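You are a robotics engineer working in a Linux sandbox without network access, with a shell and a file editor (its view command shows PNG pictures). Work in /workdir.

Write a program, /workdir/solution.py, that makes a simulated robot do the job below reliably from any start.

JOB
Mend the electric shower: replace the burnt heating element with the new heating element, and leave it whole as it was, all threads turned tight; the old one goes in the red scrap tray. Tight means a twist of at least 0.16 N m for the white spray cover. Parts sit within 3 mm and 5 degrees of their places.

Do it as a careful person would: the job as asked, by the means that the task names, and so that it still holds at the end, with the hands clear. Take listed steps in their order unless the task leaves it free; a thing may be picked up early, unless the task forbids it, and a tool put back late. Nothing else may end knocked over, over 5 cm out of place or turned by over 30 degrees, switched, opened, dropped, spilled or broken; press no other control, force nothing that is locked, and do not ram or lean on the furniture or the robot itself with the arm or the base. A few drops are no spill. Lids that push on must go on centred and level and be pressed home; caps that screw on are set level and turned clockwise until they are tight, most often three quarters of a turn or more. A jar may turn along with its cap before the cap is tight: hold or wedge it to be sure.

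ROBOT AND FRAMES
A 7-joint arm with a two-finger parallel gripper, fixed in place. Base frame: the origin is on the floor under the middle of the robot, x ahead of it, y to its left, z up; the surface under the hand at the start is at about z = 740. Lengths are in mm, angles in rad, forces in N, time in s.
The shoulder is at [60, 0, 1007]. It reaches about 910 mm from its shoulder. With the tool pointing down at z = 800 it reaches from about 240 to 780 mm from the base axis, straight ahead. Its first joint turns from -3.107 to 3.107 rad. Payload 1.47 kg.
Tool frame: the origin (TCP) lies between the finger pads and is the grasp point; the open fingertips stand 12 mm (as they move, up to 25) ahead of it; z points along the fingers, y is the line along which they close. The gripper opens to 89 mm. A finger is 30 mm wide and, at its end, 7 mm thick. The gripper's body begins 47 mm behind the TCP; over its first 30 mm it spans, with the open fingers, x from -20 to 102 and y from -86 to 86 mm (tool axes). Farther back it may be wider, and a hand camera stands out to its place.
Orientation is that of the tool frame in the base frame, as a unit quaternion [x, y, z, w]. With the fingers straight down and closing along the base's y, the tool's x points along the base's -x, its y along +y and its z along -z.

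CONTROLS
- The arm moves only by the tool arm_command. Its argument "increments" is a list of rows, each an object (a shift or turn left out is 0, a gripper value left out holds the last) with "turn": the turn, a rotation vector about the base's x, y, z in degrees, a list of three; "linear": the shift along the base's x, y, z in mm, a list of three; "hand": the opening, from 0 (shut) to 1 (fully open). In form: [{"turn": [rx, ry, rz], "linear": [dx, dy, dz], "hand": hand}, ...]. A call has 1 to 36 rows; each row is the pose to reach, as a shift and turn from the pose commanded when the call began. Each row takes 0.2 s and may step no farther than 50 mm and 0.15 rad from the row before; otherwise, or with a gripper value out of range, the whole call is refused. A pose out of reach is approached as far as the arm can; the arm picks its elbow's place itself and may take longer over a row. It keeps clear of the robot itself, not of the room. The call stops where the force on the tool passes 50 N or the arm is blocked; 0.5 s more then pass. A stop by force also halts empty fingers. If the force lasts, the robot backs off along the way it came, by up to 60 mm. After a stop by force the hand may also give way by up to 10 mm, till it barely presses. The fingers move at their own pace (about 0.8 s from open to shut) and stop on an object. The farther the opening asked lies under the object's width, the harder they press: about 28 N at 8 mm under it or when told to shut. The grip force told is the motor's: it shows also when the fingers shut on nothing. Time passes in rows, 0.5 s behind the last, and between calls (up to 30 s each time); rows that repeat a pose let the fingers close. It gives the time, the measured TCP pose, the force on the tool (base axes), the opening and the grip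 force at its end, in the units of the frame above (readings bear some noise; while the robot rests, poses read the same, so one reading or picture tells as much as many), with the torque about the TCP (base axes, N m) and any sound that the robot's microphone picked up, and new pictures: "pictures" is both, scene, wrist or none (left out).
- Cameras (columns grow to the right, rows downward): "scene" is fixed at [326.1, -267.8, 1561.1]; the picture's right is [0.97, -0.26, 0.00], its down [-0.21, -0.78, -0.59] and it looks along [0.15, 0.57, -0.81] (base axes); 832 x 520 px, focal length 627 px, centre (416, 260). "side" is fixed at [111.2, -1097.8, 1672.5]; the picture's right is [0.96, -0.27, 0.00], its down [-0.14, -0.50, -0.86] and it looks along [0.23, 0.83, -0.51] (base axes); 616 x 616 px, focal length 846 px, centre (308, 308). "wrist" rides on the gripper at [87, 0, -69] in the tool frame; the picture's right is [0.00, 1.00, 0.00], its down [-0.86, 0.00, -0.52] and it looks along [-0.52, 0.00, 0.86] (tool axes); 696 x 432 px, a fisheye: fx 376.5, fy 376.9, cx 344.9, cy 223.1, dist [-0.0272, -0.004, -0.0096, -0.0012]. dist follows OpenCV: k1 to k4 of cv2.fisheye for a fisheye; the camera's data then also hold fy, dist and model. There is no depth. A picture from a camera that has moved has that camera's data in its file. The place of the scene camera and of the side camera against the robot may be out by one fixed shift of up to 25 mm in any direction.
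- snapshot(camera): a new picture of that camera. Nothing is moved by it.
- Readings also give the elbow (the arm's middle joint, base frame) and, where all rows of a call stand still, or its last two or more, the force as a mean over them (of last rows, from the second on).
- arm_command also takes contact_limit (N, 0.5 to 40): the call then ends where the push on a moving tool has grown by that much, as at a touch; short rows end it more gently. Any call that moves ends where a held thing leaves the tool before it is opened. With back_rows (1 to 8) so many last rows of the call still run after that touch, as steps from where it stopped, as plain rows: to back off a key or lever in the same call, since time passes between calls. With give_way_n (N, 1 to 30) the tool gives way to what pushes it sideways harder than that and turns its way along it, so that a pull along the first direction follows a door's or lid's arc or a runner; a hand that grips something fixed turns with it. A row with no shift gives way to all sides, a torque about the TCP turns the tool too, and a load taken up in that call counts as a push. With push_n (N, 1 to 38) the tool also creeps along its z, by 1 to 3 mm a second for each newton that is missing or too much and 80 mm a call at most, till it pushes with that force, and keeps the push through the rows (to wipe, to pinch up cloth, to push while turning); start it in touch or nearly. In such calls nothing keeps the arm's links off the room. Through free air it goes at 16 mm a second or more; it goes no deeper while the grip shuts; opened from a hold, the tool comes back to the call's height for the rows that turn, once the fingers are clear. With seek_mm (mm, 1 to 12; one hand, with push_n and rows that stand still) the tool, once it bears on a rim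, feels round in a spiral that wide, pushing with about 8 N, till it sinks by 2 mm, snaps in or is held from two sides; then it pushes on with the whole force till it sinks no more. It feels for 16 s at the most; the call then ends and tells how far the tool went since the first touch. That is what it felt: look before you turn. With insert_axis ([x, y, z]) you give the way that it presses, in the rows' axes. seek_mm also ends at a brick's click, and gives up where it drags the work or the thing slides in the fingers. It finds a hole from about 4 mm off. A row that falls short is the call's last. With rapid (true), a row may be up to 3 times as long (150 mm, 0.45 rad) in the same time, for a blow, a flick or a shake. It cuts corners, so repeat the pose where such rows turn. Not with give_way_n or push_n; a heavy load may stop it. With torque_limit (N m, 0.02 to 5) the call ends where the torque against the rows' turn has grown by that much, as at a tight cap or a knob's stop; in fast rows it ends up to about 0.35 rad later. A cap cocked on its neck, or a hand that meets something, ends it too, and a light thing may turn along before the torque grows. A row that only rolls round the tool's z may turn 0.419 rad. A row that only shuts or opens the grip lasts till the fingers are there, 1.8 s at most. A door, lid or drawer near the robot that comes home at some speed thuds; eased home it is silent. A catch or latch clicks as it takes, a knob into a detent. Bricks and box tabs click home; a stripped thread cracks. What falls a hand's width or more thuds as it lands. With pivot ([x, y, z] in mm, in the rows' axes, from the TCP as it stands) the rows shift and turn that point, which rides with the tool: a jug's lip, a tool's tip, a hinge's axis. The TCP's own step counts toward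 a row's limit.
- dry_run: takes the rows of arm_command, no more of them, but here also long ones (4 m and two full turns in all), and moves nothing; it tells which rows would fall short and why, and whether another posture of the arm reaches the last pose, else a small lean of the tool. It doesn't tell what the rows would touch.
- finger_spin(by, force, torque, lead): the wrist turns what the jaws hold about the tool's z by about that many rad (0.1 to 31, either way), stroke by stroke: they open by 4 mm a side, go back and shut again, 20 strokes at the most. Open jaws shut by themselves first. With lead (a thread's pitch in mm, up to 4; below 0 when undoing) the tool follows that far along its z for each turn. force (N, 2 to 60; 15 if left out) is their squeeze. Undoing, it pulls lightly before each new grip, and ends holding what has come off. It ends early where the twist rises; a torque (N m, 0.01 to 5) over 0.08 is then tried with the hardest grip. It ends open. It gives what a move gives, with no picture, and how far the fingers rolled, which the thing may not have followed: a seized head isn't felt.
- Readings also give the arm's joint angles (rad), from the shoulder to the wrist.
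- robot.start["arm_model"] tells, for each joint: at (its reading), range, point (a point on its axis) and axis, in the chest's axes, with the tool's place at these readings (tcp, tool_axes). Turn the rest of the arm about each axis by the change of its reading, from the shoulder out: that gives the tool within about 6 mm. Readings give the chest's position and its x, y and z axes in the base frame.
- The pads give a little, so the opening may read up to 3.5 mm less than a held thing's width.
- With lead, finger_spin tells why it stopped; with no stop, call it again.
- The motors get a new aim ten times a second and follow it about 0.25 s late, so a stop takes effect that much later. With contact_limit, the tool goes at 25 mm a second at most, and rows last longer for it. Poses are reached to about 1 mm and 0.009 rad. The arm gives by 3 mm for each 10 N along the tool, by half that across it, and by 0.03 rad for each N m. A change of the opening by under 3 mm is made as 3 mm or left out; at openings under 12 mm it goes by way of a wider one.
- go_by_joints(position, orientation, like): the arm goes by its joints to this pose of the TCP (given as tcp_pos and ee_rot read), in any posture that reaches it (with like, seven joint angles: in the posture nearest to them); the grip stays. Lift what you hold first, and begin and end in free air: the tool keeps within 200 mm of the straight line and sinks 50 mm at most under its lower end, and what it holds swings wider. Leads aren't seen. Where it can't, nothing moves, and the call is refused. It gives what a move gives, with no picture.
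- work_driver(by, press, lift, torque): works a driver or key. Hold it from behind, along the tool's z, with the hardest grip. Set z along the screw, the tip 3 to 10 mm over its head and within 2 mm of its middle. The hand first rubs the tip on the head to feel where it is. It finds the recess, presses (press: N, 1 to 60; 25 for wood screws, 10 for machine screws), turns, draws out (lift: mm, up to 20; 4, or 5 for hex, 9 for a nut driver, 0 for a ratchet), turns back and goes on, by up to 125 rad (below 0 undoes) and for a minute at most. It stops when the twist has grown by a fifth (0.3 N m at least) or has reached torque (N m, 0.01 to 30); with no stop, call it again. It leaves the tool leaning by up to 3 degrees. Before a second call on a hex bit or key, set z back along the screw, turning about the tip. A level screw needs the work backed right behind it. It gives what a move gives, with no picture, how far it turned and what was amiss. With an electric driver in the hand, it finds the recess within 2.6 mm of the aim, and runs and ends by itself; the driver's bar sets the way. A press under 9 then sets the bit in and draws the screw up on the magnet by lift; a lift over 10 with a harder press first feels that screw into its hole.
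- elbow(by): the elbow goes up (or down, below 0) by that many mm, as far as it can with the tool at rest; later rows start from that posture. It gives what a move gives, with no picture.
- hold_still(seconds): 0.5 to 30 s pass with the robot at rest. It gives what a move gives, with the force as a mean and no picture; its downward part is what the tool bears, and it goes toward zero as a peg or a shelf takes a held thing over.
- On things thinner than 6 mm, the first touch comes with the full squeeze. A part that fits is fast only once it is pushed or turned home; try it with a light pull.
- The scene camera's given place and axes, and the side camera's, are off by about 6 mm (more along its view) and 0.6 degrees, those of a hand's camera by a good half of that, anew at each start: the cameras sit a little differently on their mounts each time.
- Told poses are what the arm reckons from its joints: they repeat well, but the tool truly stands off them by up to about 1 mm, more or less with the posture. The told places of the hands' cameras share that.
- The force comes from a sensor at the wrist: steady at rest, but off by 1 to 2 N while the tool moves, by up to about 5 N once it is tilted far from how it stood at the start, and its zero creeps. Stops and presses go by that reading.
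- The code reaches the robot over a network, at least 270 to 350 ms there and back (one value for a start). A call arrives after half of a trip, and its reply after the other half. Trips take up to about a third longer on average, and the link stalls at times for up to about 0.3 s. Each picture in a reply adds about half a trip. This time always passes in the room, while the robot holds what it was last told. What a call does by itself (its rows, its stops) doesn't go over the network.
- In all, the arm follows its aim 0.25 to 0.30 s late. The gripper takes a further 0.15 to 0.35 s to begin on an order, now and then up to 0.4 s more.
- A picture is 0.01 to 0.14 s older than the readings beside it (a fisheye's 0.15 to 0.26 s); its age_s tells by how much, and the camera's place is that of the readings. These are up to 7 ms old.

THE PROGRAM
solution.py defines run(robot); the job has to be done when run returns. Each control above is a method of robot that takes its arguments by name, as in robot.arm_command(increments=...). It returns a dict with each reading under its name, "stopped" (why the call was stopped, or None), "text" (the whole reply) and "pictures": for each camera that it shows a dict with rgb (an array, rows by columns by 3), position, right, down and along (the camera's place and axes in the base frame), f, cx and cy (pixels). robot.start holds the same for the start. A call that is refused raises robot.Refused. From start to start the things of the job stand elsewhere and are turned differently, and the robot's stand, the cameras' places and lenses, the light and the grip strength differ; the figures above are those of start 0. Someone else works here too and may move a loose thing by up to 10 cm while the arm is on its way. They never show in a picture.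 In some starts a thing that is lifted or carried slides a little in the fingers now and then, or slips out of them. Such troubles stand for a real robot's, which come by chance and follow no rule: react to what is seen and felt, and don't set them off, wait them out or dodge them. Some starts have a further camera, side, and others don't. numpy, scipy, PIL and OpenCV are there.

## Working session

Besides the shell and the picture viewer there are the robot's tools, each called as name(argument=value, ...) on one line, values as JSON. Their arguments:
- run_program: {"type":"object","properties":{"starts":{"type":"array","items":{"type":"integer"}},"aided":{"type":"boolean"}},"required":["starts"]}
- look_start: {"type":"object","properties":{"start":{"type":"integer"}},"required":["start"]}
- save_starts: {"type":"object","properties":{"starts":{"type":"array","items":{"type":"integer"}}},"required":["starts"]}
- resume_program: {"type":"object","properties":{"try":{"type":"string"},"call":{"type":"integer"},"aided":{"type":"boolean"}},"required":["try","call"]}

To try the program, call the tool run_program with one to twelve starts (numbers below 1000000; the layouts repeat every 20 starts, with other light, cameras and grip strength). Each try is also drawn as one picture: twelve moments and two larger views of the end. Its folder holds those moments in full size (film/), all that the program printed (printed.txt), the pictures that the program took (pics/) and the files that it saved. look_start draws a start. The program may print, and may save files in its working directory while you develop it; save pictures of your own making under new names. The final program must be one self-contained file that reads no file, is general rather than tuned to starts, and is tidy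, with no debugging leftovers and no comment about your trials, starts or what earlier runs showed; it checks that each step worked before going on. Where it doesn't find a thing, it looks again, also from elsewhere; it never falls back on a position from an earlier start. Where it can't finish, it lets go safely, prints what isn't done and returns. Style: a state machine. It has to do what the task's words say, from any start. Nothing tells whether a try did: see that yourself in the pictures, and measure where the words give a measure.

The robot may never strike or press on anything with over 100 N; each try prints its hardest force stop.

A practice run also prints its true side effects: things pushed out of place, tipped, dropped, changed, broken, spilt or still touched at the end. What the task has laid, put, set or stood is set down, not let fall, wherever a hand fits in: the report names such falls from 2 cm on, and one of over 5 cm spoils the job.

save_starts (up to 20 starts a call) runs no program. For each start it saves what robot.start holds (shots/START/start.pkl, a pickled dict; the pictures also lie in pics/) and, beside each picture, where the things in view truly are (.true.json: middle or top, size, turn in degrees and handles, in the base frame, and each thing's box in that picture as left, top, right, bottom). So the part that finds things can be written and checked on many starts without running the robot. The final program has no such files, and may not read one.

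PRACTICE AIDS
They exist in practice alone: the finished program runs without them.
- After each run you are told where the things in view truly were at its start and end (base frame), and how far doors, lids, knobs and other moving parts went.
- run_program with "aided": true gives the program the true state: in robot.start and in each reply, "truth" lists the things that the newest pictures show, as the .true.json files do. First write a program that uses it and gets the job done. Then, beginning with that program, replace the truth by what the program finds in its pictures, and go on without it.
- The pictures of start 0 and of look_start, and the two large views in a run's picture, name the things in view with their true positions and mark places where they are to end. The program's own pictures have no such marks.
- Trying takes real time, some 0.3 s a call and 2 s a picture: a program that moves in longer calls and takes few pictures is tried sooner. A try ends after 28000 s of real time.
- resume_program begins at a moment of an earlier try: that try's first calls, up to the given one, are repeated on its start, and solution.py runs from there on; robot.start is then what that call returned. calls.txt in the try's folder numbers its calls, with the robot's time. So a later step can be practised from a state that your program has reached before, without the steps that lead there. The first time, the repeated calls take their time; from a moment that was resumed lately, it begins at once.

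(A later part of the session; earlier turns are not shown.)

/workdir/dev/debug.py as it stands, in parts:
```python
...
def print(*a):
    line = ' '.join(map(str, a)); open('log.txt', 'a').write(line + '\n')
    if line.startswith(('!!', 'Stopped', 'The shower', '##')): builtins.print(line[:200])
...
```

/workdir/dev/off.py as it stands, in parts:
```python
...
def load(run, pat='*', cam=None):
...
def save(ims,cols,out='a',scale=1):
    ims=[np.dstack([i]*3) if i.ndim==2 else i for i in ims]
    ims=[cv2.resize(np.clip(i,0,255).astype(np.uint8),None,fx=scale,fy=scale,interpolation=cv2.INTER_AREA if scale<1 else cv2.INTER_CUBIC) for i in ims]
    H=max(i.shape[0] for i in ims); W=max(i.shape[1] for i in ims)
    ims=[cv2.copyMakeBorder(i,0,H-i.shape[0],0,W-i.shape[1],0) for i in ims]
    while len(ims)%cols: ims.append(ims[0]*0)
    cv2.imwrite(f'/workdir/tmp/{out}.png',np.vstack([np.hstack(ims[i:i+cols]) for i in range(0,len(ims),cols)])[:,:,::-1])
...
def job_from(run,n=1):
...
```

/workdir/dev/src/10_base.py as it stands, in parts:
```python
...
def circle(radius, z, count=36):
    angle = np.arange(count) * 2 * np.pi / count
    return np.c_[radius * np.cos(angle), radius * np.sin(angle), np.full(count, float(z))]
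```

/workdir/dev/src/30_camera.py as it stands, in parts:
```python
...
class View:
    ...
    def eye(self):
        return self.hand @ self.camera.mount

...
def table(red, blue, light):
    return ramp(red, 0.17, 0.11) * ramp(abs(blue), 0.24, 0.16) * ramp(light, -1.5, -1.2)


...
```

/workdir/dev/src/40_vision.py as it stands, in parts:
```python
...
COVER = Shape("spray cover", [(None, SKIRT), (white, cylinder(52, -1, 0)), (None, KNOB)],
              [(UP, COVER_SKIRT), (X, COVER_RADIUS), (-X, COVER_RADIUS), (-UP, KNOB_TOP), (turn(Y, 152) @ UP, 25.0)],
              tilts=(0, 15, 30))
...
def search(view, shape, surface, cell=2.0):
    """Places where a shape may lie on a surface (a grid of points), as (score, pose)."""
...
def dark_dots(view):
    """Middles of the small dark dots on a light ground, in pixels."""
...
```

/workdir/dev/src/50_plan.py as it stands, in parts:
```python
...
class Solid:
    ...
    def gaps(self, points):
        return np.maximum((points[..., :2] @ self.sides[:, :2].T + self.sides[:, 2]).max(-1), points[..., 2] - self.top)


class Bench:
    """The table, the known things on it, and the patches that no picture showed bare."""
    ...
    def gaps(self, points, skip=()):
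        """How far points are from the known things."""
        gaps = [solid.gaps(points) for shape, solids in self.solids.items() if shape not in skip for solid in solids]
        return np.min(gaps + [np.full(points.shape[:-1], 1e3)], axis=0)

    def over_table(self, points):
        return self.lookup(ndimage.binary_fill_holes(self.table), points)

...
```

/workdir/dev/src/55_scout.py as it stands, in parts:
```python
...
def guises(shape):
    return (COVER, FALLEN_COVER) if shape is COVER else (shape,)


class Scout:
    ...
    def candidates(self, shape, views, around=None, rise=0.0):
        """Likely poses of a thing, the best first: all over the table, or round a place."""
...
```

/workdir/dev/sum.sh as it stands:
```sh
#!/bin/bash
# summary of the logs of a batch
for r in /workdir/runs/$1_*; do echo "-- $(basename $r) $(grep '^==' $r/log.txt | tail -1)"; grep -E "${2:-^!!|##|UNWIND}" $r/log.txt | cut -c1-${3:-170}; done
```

```bash
cd /workdir/dev; ./sum.sh 049
```

```text
-- 049_start468 == give_up spray t=1390 call 570
## drop 0 at [-112. -180.  270.] -> (array([-320., -498.,   57.]), 90)
!! 0 park: the part has slipped from the fingers (test) | p [ 419.  110. 1010.] op 52 call 100
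   UNWIND [491.6 131.9 987.7] [ 1.45 -0.17 -1.09  2.06 -0.17  1.17  0.13]
   UNWIND [ 513.4 -198.9  987.9] [ 1.42 -0.49 -1.61  1.87 -0.5   1.29 -0.7 ]
   UNWIND [382.9  23.2 979.9] [ 0.93 -1.55 -1.19  2.71 -0.68  1.06 -0.75]
!! 0 locate: the spray cover was not found | p [293. 549. 989.] op 88 call 224
   UNWIND [ 517.5 -196.5  988.5] [ 1.48 -0.86 -1.43  1.82 -0.85  1.51 -0.47]
   UNWIND [382.4  22.6 980.2] [ 0.77 -1.24 -1.1   2.74 -0.32  0.9  -1.04]
!! 0 locate: the spray cover was not found | p [230. 580. 988.] op 88 call 341
   UNWIND [ 515.4 -196.4  988.3] [ 1.43 -0.52 -1.59  1.86 -0.55  1.31 -0.68]
   UNWIND [494.8 106.1 987.7] [-1.29 -0.52  1.31  2.05  0.52  1.28 -0.13]
!! 0 locate: the spray cover was not found | p [323. 204. 988.] op 88 call 455
   UNWIND [ 513.6 -197.4  987.4] [ 1.44 -0.7  -1.49  1.85 -0.71  1.4  -0.56]
   UNWIND [495.2 106.8 988.9] [-1.26 -0.47  1.31  2.05  0.48  1.26 -0.09]
!! 0 locate: the spray cover was not found | p [323. 203. 989.] op 88 call 570
-- 049_start475 == give_up spray t=1343 call 493
## drop 0 at [-84.  70. 270.] -> (array([-1116.,  -562.,  -666.]), 85)
!! 0 park: the part has slipped from the fingers (test) | p [ 431.  416. 1010.] op 52 call 91
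   UNWIND [780.9  57.9 956.6] [ 0.47  0.89 -0.81  1.04  0.8   1.22  2.39]
   UNWIND [ 649.9 -259.8  952.7] [ 1.9  -0.51 -2.32  2.24 -0.13 -0.46 -0.34]
!! 0 locate: the spray cover was not found | p [233. 578. 986.] op 88 call 187
   UNWIND [908.5 105.5 982.1] [ 2.9  -1.16 -2.23  0.82 -1.13  0.66  0.43]
   UNWIND [128.  490.6 986.8] [ 0.42  0.14  1.07  1.9  -0.14  1.18 -1.85]
!! 0 locate: the spray cover was not found | p [256. 280. 986.] op 88 call 297
   UNWIND [ 507.6 -260.4  986.1] [ 0.44  0.29 -1.08  1.8   0.27  1.22 -1.97]
!! 0 locate: the spray cover was not found | p [305. 538. 986.] op 88 call 404
   UNWIND [445.6 327.8 981.9] [ 1.67 -0.06 -1.22  2.21  0.96  0.93 -1.86]
!! 0 locate: the spray cover was not found | p [257. 282. 986.] op 88 call 493
-- 049_start479 == give_up spray t=632 call 242
## drop 0 at [  15. -119.  269.] -> (array([ 122., -235.,   49.]), 176)
!! 0 park: the part has slipped from the fingers (test) | p [ 593.   70. 1010.] op 52 call 94
   UNWIND [681.7 -36.4 883.7] [-0.07  0.45 -0.04  2.3  -0.16 -0.56  0.09]
!! 0 pick: the grip missed the spray cover | p [646.  91. 810.] op 0 call 146
!! 0 pick: the grip missed the spray cover | p [646.  90. 810.] op 0 call 161
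!! 0 pick: the grip missed the spray cover | p [646.  91. 811.] op 0 call 176
   UNWIND [645.7  90.8 870.9] [ 0.88  0.98 -1.04  1.29  0.5   1.44  1.95]
!! 0 pick: the grip missed the spray cover | p [645.  91. 810.] op 0 call 194
!! 0 pick: the grip missed the spray cover | p [647.  90. 810.] op 0 call 209
!! 0 pick: the grip missed the spray cover | p [646.  91. 810.] op 0 call 224
   UNWIND [670.9  -2.7 985.4] [ 0.67  0.72 -1.05  1.31  0.61  1.45  0.77]
!! 0 pick: the grip missed the spray cover | p [646.  90. 809.] op 0 call 242
-- 049_start505 == give_up spray t=1546 call 593
## drop 0 at [-93.  -0. 270.] -> (array([-925.,  133., -685.]), 163)
!! 0 park: the part has slipped from the fingers (test) | p [ 415.  250. 1010.] op 52 call 104
   UNWIND [ 419.5 -339.   990.3] [-1.   -0.16  0.36  2.28 -0.54  0.72  1.23]
   UNWIND [ 568.5 -311.4  915.9] [-0.53  0.87  0.29  0.94 -0.57  1.77 -0.71]
   UNWIND [406.5 158.3 972.4] [ 1.23 -0.91 -1.11  2.65 -0.01  0.69 -1.26]
!! 0 locate: the spray cover was not found | p [291. 536. 981.] op 89 call 217
   UNWIND [ 418.9 -338.   990.3] [-0.17 -0.16 -0.43  2.26 -0.71  0.8   1.35]
   UNWIND [ 568.9 -311.5  916. ] [-0.47  0.86  0.16  0.95 -0.48  1.75 -0.74]
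   UNWIND [405.8 158.1 972.4] [ 1.31 -1.04 -1.18  2.64 -0.23  0.73 -1.09]
!! 0 locate: the spray cover was not found | p [228. 572. 981.] op 89 call 335
   UNWIND [ 228.1  571.4 1041. ] [ 1.93  0.64 -1.04  1.22  0.55  1.57  0.02]
   UNWIND [ 434.5 -347.1  991.2] [ 0.73  1.06 -1.73  1.94  0.64  1.17  0.88]
   UNWIND [196.2 518.2 990.3] [ 0.09 -0.28  1.2   2.28  0.55  0.47 -0.39]
   UNWIND [406.9 159.  972. ] [ 1.35 -1.11 -1.22  2.63 -0.36  0.75 -1.  ]
!! 0 locate: the spray cover was not found | p [249. 289. 981.] op 89 call 461
   UNWIND [184.5 457.6 990.3] [-0.83  0.55  2.17  2.46 -0.86  0.59  0.62]
   UNWIND [406.6 158.7 971.8] [ 1.49 -1.48 -1.28  2.59 -0.8   0.95 -0.67]
!! 0 locate: the spray cover was not found | p [704. 244. 992.] op 89 call 593
-- 049_start512 == inspect spray t=756 call 346
## drop 0 at [-188.   16.  270.] -> (array([-331.,  -76.,   46.]), 0)
!! 0 park: the part has slipped from the fingers (test) | p [ 320.  270. 1010.] op 52 call 100
!! 4 pick: the grip missed the blue cup | p [339. 329. 795.] op 0 call 214
## drop 5 at [-331.  -76.  131.] -> (array([-336.,  -82.,   46.]), 0)
!! 5 pick: the part has slipped from the fingers (test) | p [239. 172. 886.] op 52 call 274
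-- 049_start514 == inspect spray t=794 call 354
## drop 0 at [-178.    7.  270.] -> (array([-330.,  -23.,   46.]), 0)
!! 0 park: the part has slipped from the fingers (test) | p [ 321.  409. 1011.] op 52 call 93
   UNWIND [545.1 145.5 889.6] [ 1.46  0.68 -1.37  1.97  0.74  1.14  0.65]
   UNWIND [355.7 164.8 890.4] [ 1.61 -0.68 -1.05  2.57 -0.67  1.06 -0.59]
## drop 5 at [-330.  -23.  130.] -> (array([-351.,  -34.,   46.]), 0)
!! 5 pick: the part has slipped from the fingers (test) | p [240. 377. 884.] op 52 call 278
```

```bash
cd /workdir/runs; grep -H "slipped" */log.txt | grep '!!' | grep -v test | sed 's/log.txt://; s/the part has slipped from the fingers//' | cut -c1-120; echo; ls -d */log.txt | wc -l; grep -l "The shower is mended" */log.txt | wc -l
```

```text
036_start6/!! 4 set_on:  | p [642. 144. 951.] op 0 call 222
037_start10/!! 0 park:  | p [ 526.  352. 1010.] op 0 call 93
037_start15/!! 0 park:  | p [ 545.  321. 1010.] op 0 call 89
037_start15/!! 5 pick:  | p [320. 511. 885.] op 0 call 243
040_start12/!! 4 park:  | p [323. 471. 941.] op 22 call 260
040_start19/!! 3 park:  | p [464. 321. 814.] op 0 call 229
043_start425/!! 3 pick:  | p [437. 483. 806.] op 0 call 157
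043_start427/!! 1 park:  | p [361. 470. 831.] op 39 call 104
044_start424/!! 5 set_on:  | p [ 571. -349.  993.] op 22 call 241
044_start439/!! 1 park:  | p [300. 529. 831.] op 39 call 109
046_start479/!! 3 park:  | p [382. 313. 893.] op 0 call 265
046_start479/!! 3 pick:  | p [294. 341. 808.] op 0 call 291

87
37
```

```bash
cd /workdir/runs; grep -v '^   q' 049_start479/log.txt | sed -n '/drop 0/,$p' | head -40 | cut -c1-200; ls 049_start479 | grep pick | head
```

```text
## drop 0 at [  15. -119.  269.] -> (array([ 122., -235.,   49.]), 176)
!! 0 park: the part has slipped from the fingers (test) | p [ 593.   70. 1010.] op 52 call 94
    : [169.2, 18.1, 1283.0] | joints allow a turn about the tool's z of: [2.618, -3.491] | 
== recover spray t=232 call 94
   release spray cover [ 592.6   69.7 1009.7] T -0.01
== locate spray t=239 call 97
   measure 16 spray cover at [690.2  16.8 787.6] tilt 180.0 err [-0.8 -1.2  0.6] (yaw 154.0 tilt 180) 
   examined 19 spray cover at [690.2  16.8 787.6] tilt 180.0 err [-0.8 -1.2  0.6] (yaw 154.0 tilt 180) agree [0.98]
   examined 22 spray cover at [687.9  16.6 787.7] tilt 175.5 err [-3.1 -1.4  0.7] (yaw 154.0 tilt 180) agree [0.89]
== pick spray t=269 call 110
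   grasp [681.26 -38.28 844.98] pitch 55 heading -1 26 3.0 cost 4.8  
   measure 22 spray cover at [688.4  17.1 787.7] tilt 175.5 err [-2.6 -0.9  0.7] (yaw 154.0 tilt 180) 
   grasp [681.72 -37.77 844.98] pitch 55 heading -1 26 3.0 cost 4.8  
   shut 5.6 gf 26.4 p [682.  -36.7 844.4]
== park spray t=293 call 117
   parking [600.  -10.  740.1] heading 69 pitch -31
   UNWIND [681.7 -36.4 883.7] [-0.07  0.45 -0.04  2.3  -0.16 -0.56  0.09]
   unwound [-0.27  0.05  0.22  1.57 -0.01  1.52  0.01]
   in hand False 23 [-68.91 -55.    52.74] pitch -30.5 at [610.5  16.5 830.6] tilt 90.2 err [-1.5 -1.5 -0.4] (yaw 169.0 tilt 95) [0.99]
   touch 0.9 [682.4  50.4 807.9] F [ 1.  -0.2  0.6]
   release spray cover [682.4  50.4 807.9] T -0.04
== locate spray t=317 call 128
   measure 24 spray cover at [620.4  40.3 796.6] tilt 90.0 err [ 7.4 17.3 -0.4] (yaw 154.0 tilt 90) 
   examined 27 spray cover at [620.4  40.3 796.6] tilt 90.0 err [ 7.4 17.3 -0.4] (yaw 154.0 tilt 90) agree [0.95]
   measure 27 spray cover at [620.2  40.  796.6] tilt 90.0 err [ 7.2 17.  -0.4] (yaw 154.0 tilt 90) 
   examined 30 spray cover at [620.2  40.  796.6] tilt 90.0 err [ 7.2 17.  -0.4] (yaw 154.0 tilt 90) agree [0.94]
== pick spray t=351 call 140
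   grasp [644.19  90.09 809.94] pitch 20 heading -116 58 40.0 cost 3.1  
   measure 30 spray cover at [621.   40.8 796.6] tilt 90.0 err [ 8.  17.8 -0.4] (yaw 154.0 tilt 90) 
   grasp [645.66  90.54 809.94] pitch 20 heading -116 58 40.0 cost 3.1  
!! 0 pick: the grip missed the spray cover | p [646.  91. 810.] op 0 call 146
== recover spray t=373 call 146
   release spray cover [646.1  90.8 809.7] T -0.01
== locate spray t=378 call 149
   measure 31 spray cover at [620.4  40.3 796.6] tilt 90.0 err [ 7.4 17.3 -0.4] (yaw 154.0 tilt 90) 
   examined 34 spray cover at [620.4  40.3 796.6] tilt 90.0 err [ 7.4 17.3 -0.4] (yaw 154.0 tilt 90) agree [0.94]
== pick spray t=392 call 155
   grasp [644.51  90.29 809.94] pitch -20 heading 64 58 40.0 cost 4.0  
   measure 34 spray cover at [621.5  40.5 796.6] tilt 90.0 err [ 8.5 17.5 -0.4] (yaw 154.0 tilt 90) 
   grasp [645.67  90.5  809.94] pitch -20 heading 64 58 40.0 cost 4.0  
022_pick-approach.pkl
030_pick-approach.pkl
034_pick-approach.pkl
038_pick-approach.pkl
042_pick-approach.pkl
046_pick-approach.pkl
050_pick-approach.pkl
054_pick-approach.pkl
```

```bash
cd /workdir/dev; export OMP_NUM_THREADS=1; cat > y1.py <<'EOF'
from off import *
vs=load('049_start479',[24,25,26,27,28,29,30])
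save([v.rgb for v in vs],3,'a',0.65)
EOF
python3 y1.py; grep -v '^   q' ../runs/049_start468/log.txt | sed -n '/drop 0/,$p' | head -50 | cut -c1-170
```

```text
## drop 0 at [-112. -180.  270.] -> (array([-320., -498.,   57.]), 90)
!! 0 park: the part has slipped from the fingers (test) | p [ 419.  110. 1010.] op 52 call 100
    : [57.9, -118.1, 1280.1] | joints allow a turn about the tool's z of: [2.618, -4.363] | 
== recover spray t=242 call 100
   release spray cover [ 419.4  110.2 1010.5] T -0.01
== locate spray t=248 call 103
   UNWIND [491.6 131.9 987.7] [ 1.45 -0.17 -1.09  2.06 -0.17  1.17  0.13]
   unwound [ 0.35  0.05 -0.06  1.57  0.    1.52 -0.01]
   not borne [304.31  85.84 921.12]
   examined 19 spray cover None truth ([250.0, -148.0, 797.0], 147.0, 90) agree [0.82]
   examined 25 spray cover None truth ([250.0, -148.0, 797.0], 147.0, 90) agree [0.82]
   not borne [276.03 909.62 919.95]
   examined 28 spray cover None truth ([250.0, -148.0, 797.0], 147.0, 90) agree [0.86]
   examined 28 spray cover None truth ([250.0, -148.0, 797.0], 147.0, 90) agree [0.86]
   examined 31 spray cover None truth ([250.0, -148.0, 797.0], 147.0, 90) agree [0.86]
   examined 34 spray cover None truth ([250.0, -148.0, 797.0], 147.0, 90) agree [0.86]
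   examined 37 spray cover None truth ([250.0, -148.0, 797.0], 147.0, 90) agree [0.86]
   UNWIND [ 513.4 -198.9  987.9] [ 1.42 -0.49 -1.61  1.87 -0.5   1.29 -0.7 ]
   unwound [-0.38  0.05 -0.03  1.57 -0.    1.52  0.  ]
   not borne [ 327.61 -185.58  954.16]
   examined 40 spray cover None truth ([250.0, -148.0, 797.0], 147.0, 90) agree [0.79]
   examined 43 spray cover None truth ([250.0, -148.0, 797.0], 147.0, 90) agree [0.79]
   UNWIND [382.9  23.2 979.9] [ 0.93 -1.55 -1.19  2.71 -0.68  1.06 -0.75]
   unwound [ 0.31  0.06 -0.24  1.57  0.01  1.52 -0.01]
   not borne [282.18  74.91 914.4 ]
   examined 46 spray cover None truth ([250.0, -148.0, 797.0], 147.0, 90) agree [0.78]
   examined 52 spray cover None truth ([250.0, -148.0, 797.0], 147.0, 90) agree [0.78]
   examined 52 spray cover None truth ([250.0, -148.0, 797.0], 147.0, 90) agree [0.78]
   examined 55 spray cover None truth ([250.0, -148.0, 797.0], 147.0, 90) agree [0.78]
   examined 55 spray cover None truth ([250.0, -148.0, 797.0], 147.0, 90) agree [0.78]
   examined 58 spray cover None truth ([250.0, -148.0, 797.0], 147.0, 90) agree [0.76]
   examined 61 spray cover None truth ([250.0, -148.0, 797.0], 147.0, 90) agree [0.76]
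   examined 64 spray cover None truth ([250.0, -148.0, 797.0], 147.0, 90) agree [0.76]
   examined 64 spray cover None truth ([250.0, -148.0, 797.0], 147.0, 90) agree [0.76]
!! 0 locate: the spray cover was not found | p [293. 549. 989.] op 88 call 224
== recover spray t=546 call 224
   release spray cover [293.2 548.9 988.7] T -0.01
== locate spray t=551 call 227
   not borne [282.07  61.09 901.15]
   examined 67 spray cover None truth ([250.0, -148.0, 797.0], 147.0, 90) agree [0.82]
   examined 73 spray cover None truth ([250.0, -148.0, 797.0], 147.0, 90) agree [0.82]
   examined 73 spray cover None truth ([250.0, -148.0, 797.0], 147.0, 90) agree [0.82]
   examined 76 spray cover None truth ([250.0, -148.0, 797.0], 147.0, 90) agree [0.82]
   examined 79 spray cover None truth ([250.0, -148.0, 797.0], 147.0, 90) agree [0.82]
   examined 82 spray cover None truth ([250.0, -148.0, 797.0], 147.0, 90) agree [0.82]
   UNWIND [ 517.5 -196.5  988.5] [ 1.48 -0.86 -1.43  1.82 -0.85  1.51 -0.47]
   unwound [-0.21  0.06 -0.21  1.57  0.01  1.52 -0.01]
   not borne [ 331.15 -181.28  954.  ]
   examined 85 spray cover None truth ([250.0, -148.0, 797.0], 147.0, 90) agree [0.8]
   examined 88 spray cover None truth ([250.0, -148.0, 797.0], 147.0, 90) agree [0.8]
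```

View /workdir/tmp/a.png

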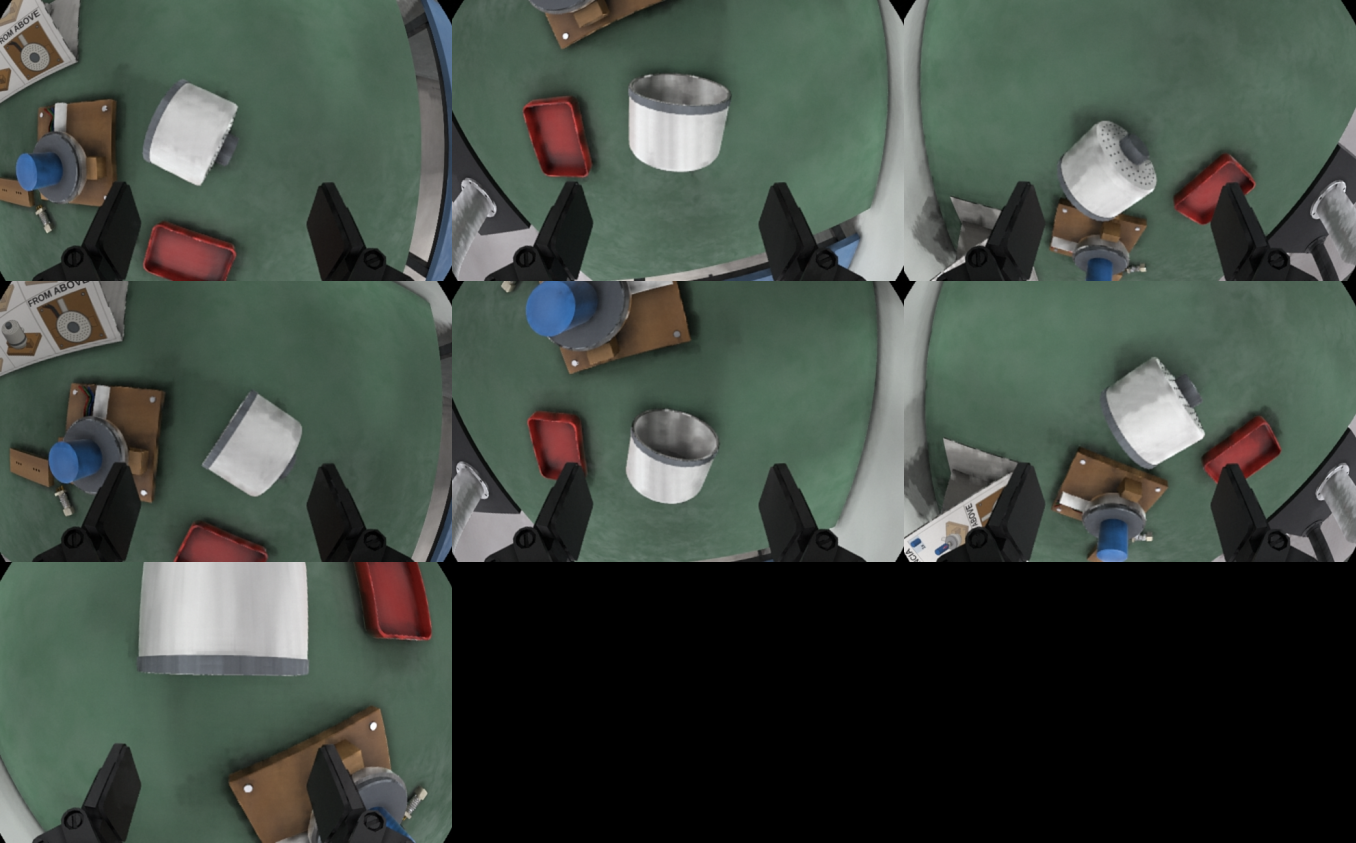

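```bash
cd /workdir/dev; export OMP_NUM_THREADS=1; cat > y1.py <<'EOF'
from off import *
vs=load('049_start468',[19,20,21,22,23,24,37,38,39])
for v in vs: print(v.name, v.eye.p, v.d['floor'])
save([v.rgb for v in vs],3,'a',0.65)
j=job_from('049_start468',1)
for g in guises(COVER):
    for pose in j.scout.candidates(g, vs[:3]): print(g.kinds[0].__name__, pose.p)
    surface=j.bench.surface(Bench.CORNER, 2*np.array(Bench.CELLS),2.0)
    print(sorted([(round(s,2),p.p.round().tolist(),bool(j.bench.over_table(p.p))) for v in vs[:3] for s,p in search(v,g,surface)],reverse=True)[:12])
EOF
python3 y1.py
```

```text
019_locate-sweep [ 503.35 -277.01 1240.3 ] None
020_locate-sweep [ 577.52   72.84 1240.09] None
021_locate-sweep [ 429.86  369.26 1240.31] None
022_locate-examine [ 658.56  611.01 1091.83] [718.  672.  740.3]
023_locate-examine [466.22 552.77 934.34] [718.  672.  740.3]
024_locate-examine [602.69 418.23 934.61] [718.  672.  740.3]
037_locate-examine [ 455.15 -247.11 1102.7 ] [ 454.  -246.   740.3]
038_locate-examine [ 582.72 -145.18 1056.65] [ 454.  -246.   740.3]
039_locate-examine [ 453.09 -252.1  1102.27] [ 454.  -246.   740.3]
white [718.  672.  817.3]
white [346.  948.  817.3]
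white [ 950.  -286.   817.3]
white [190.  520.  817.3]
[(0.51, [166.0, 304.0, 817.0], False), (0.41, [718.0, 672.0, 817.0], True), (0.39, [836.0, 614.0, 817.0], False), (0.35, [562.0, -950.0, 817.0], False), (0.34, [950.0, -286.0, 817.0], True), (0.34, [346.0, 948.0, 817.0], True), (0.33, [172.0, 504.0, 817.0], False), (0.32, [190.0, 520.0, 817.0], True), (0.31, [180.0, -474.0, 817.0], False), (0.31, [170.0, 716.0, 817.0], False), (0.3, [748.0, 550.0, 817.0], False)]
grey [206.  270.  796.8]
grey [208.  330.  796.8]
grey [ 454.  -246.   796.8]
grey [190.  530.  796.8]
[(0.69, [208.0, 330.0, 797.0], True), (0.69, [206.0, 270.0, 797.0], True), (0.57, [454.0, -246.0, 797.0], True), (0.55, [754.0, -352.0, 797.0], False), (0.55, [470.0, -306.0, 797.0], False), (0.55, [190.0, 530.0, 797.0], True), (0.54, [972.0, 86.0, 797.0], True), (0.54, [342.0, -352.0, 797.0], False), (0.53, [190.0, -416.0, 797.0], False), (0.52, [962.0, 118.0, 797.0], True), (0.52, [894.0, 130.0, 797.0], True), (0.51, [190.0, -496.0, 797.0], False)]
```

View /workdir/tmp/a.png

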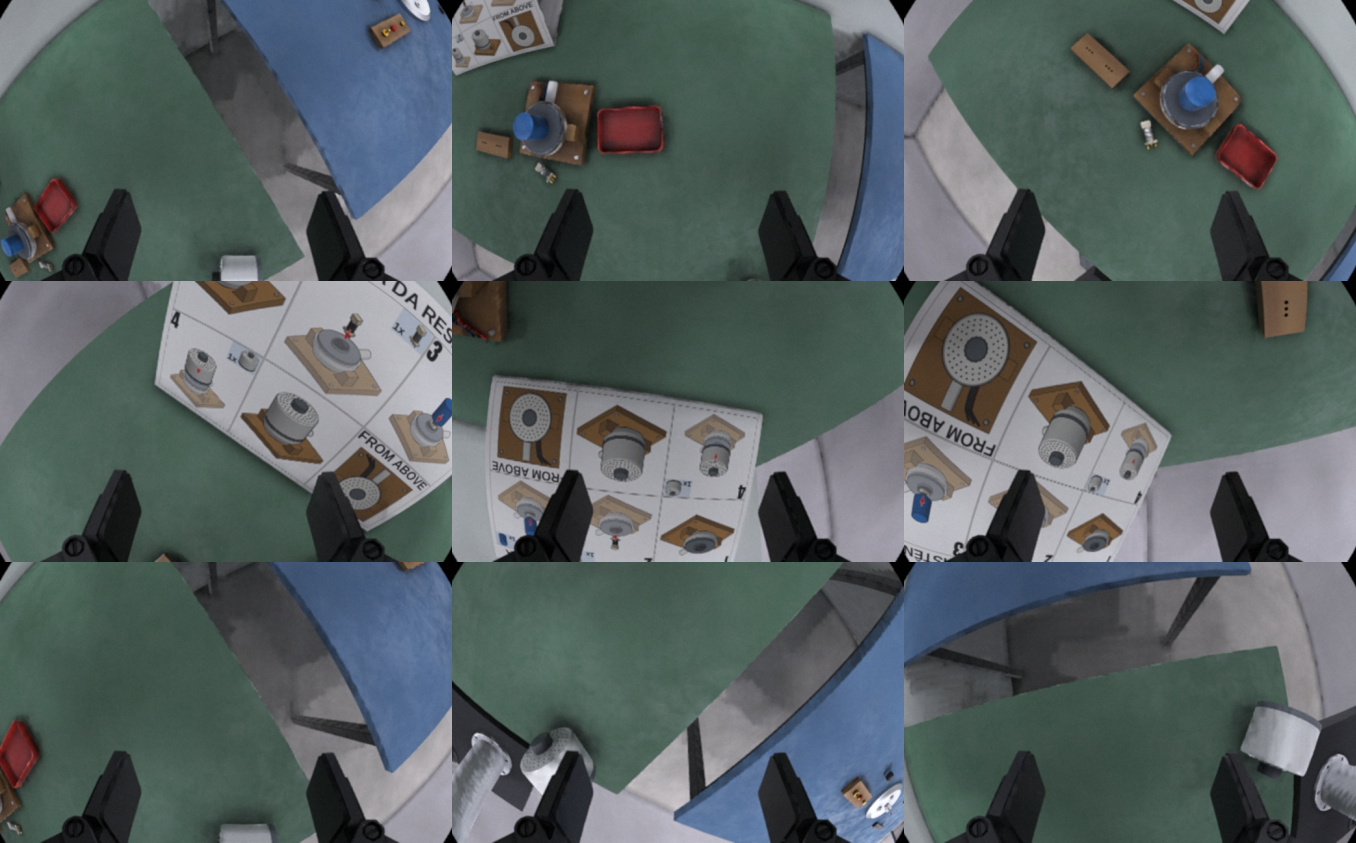

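```bash
cd /workdir/dev; export OMP_NUM_THREADS=1; cat > y1.py <<'EOF'
from off import *
ims=[]
for run in ['049_start468','049_start479','049_start505','049_start475','049_start512','044_start424']:
    j=job_from(run,1); b=j.bench
    im=np.dstack([b.table*120]*3).astype(np.uint8)
    hull=cv2.fillConvexPoly(np.zeros(b.CELLS,np.uint8),cv2.convexHull(np.argwhere(b.table)[:,::-1].astype(np.int32)),1)
    im[...,1]+=hull*60
    im[...,0][b.gaps(b.surface())<0]=255
    ims.append(im[::-1,::-1])
    print(run, b.CORNER[0]+4*np.median(b.table.argmax(0)[b.table.any(0)]))
save(ims,2,'a',1.3)
EOF
python3 y1.py
```

```text
049_start468 184.0
049_start479 184.0
049_start505 184.0
049_start475 184.0
049_start512 184.0
044_start424 184.0
```

View /workdir/tmp/a.png

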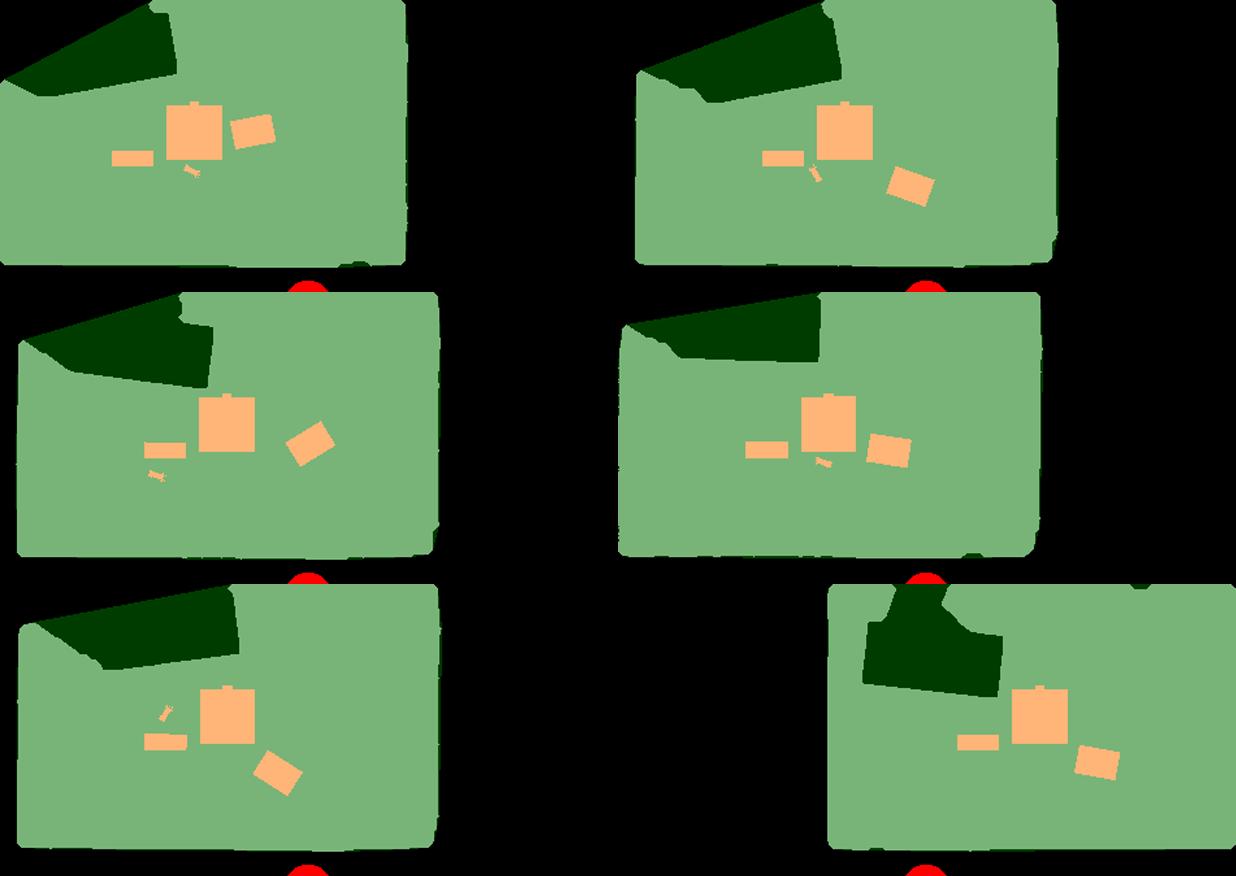

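```bash
cd /workdir/dev; export OMP_NUM_THREADS=1; cat > y1.py <<'EOF'
from off import *
vs=load('049_start479',[16,17,19,22,26,25])
ims=[]
for v in vs:
    im=v.rgb.copy()
    for d in dark_dots(v): cv2.circle(im,tuple(d.round().astype(int).tolist()),4,(255,0,0),1)
    ims.append(im)
save(ims,3,'a',0.7)
EOF
python3 y1.py
```

```text
(no output)
```

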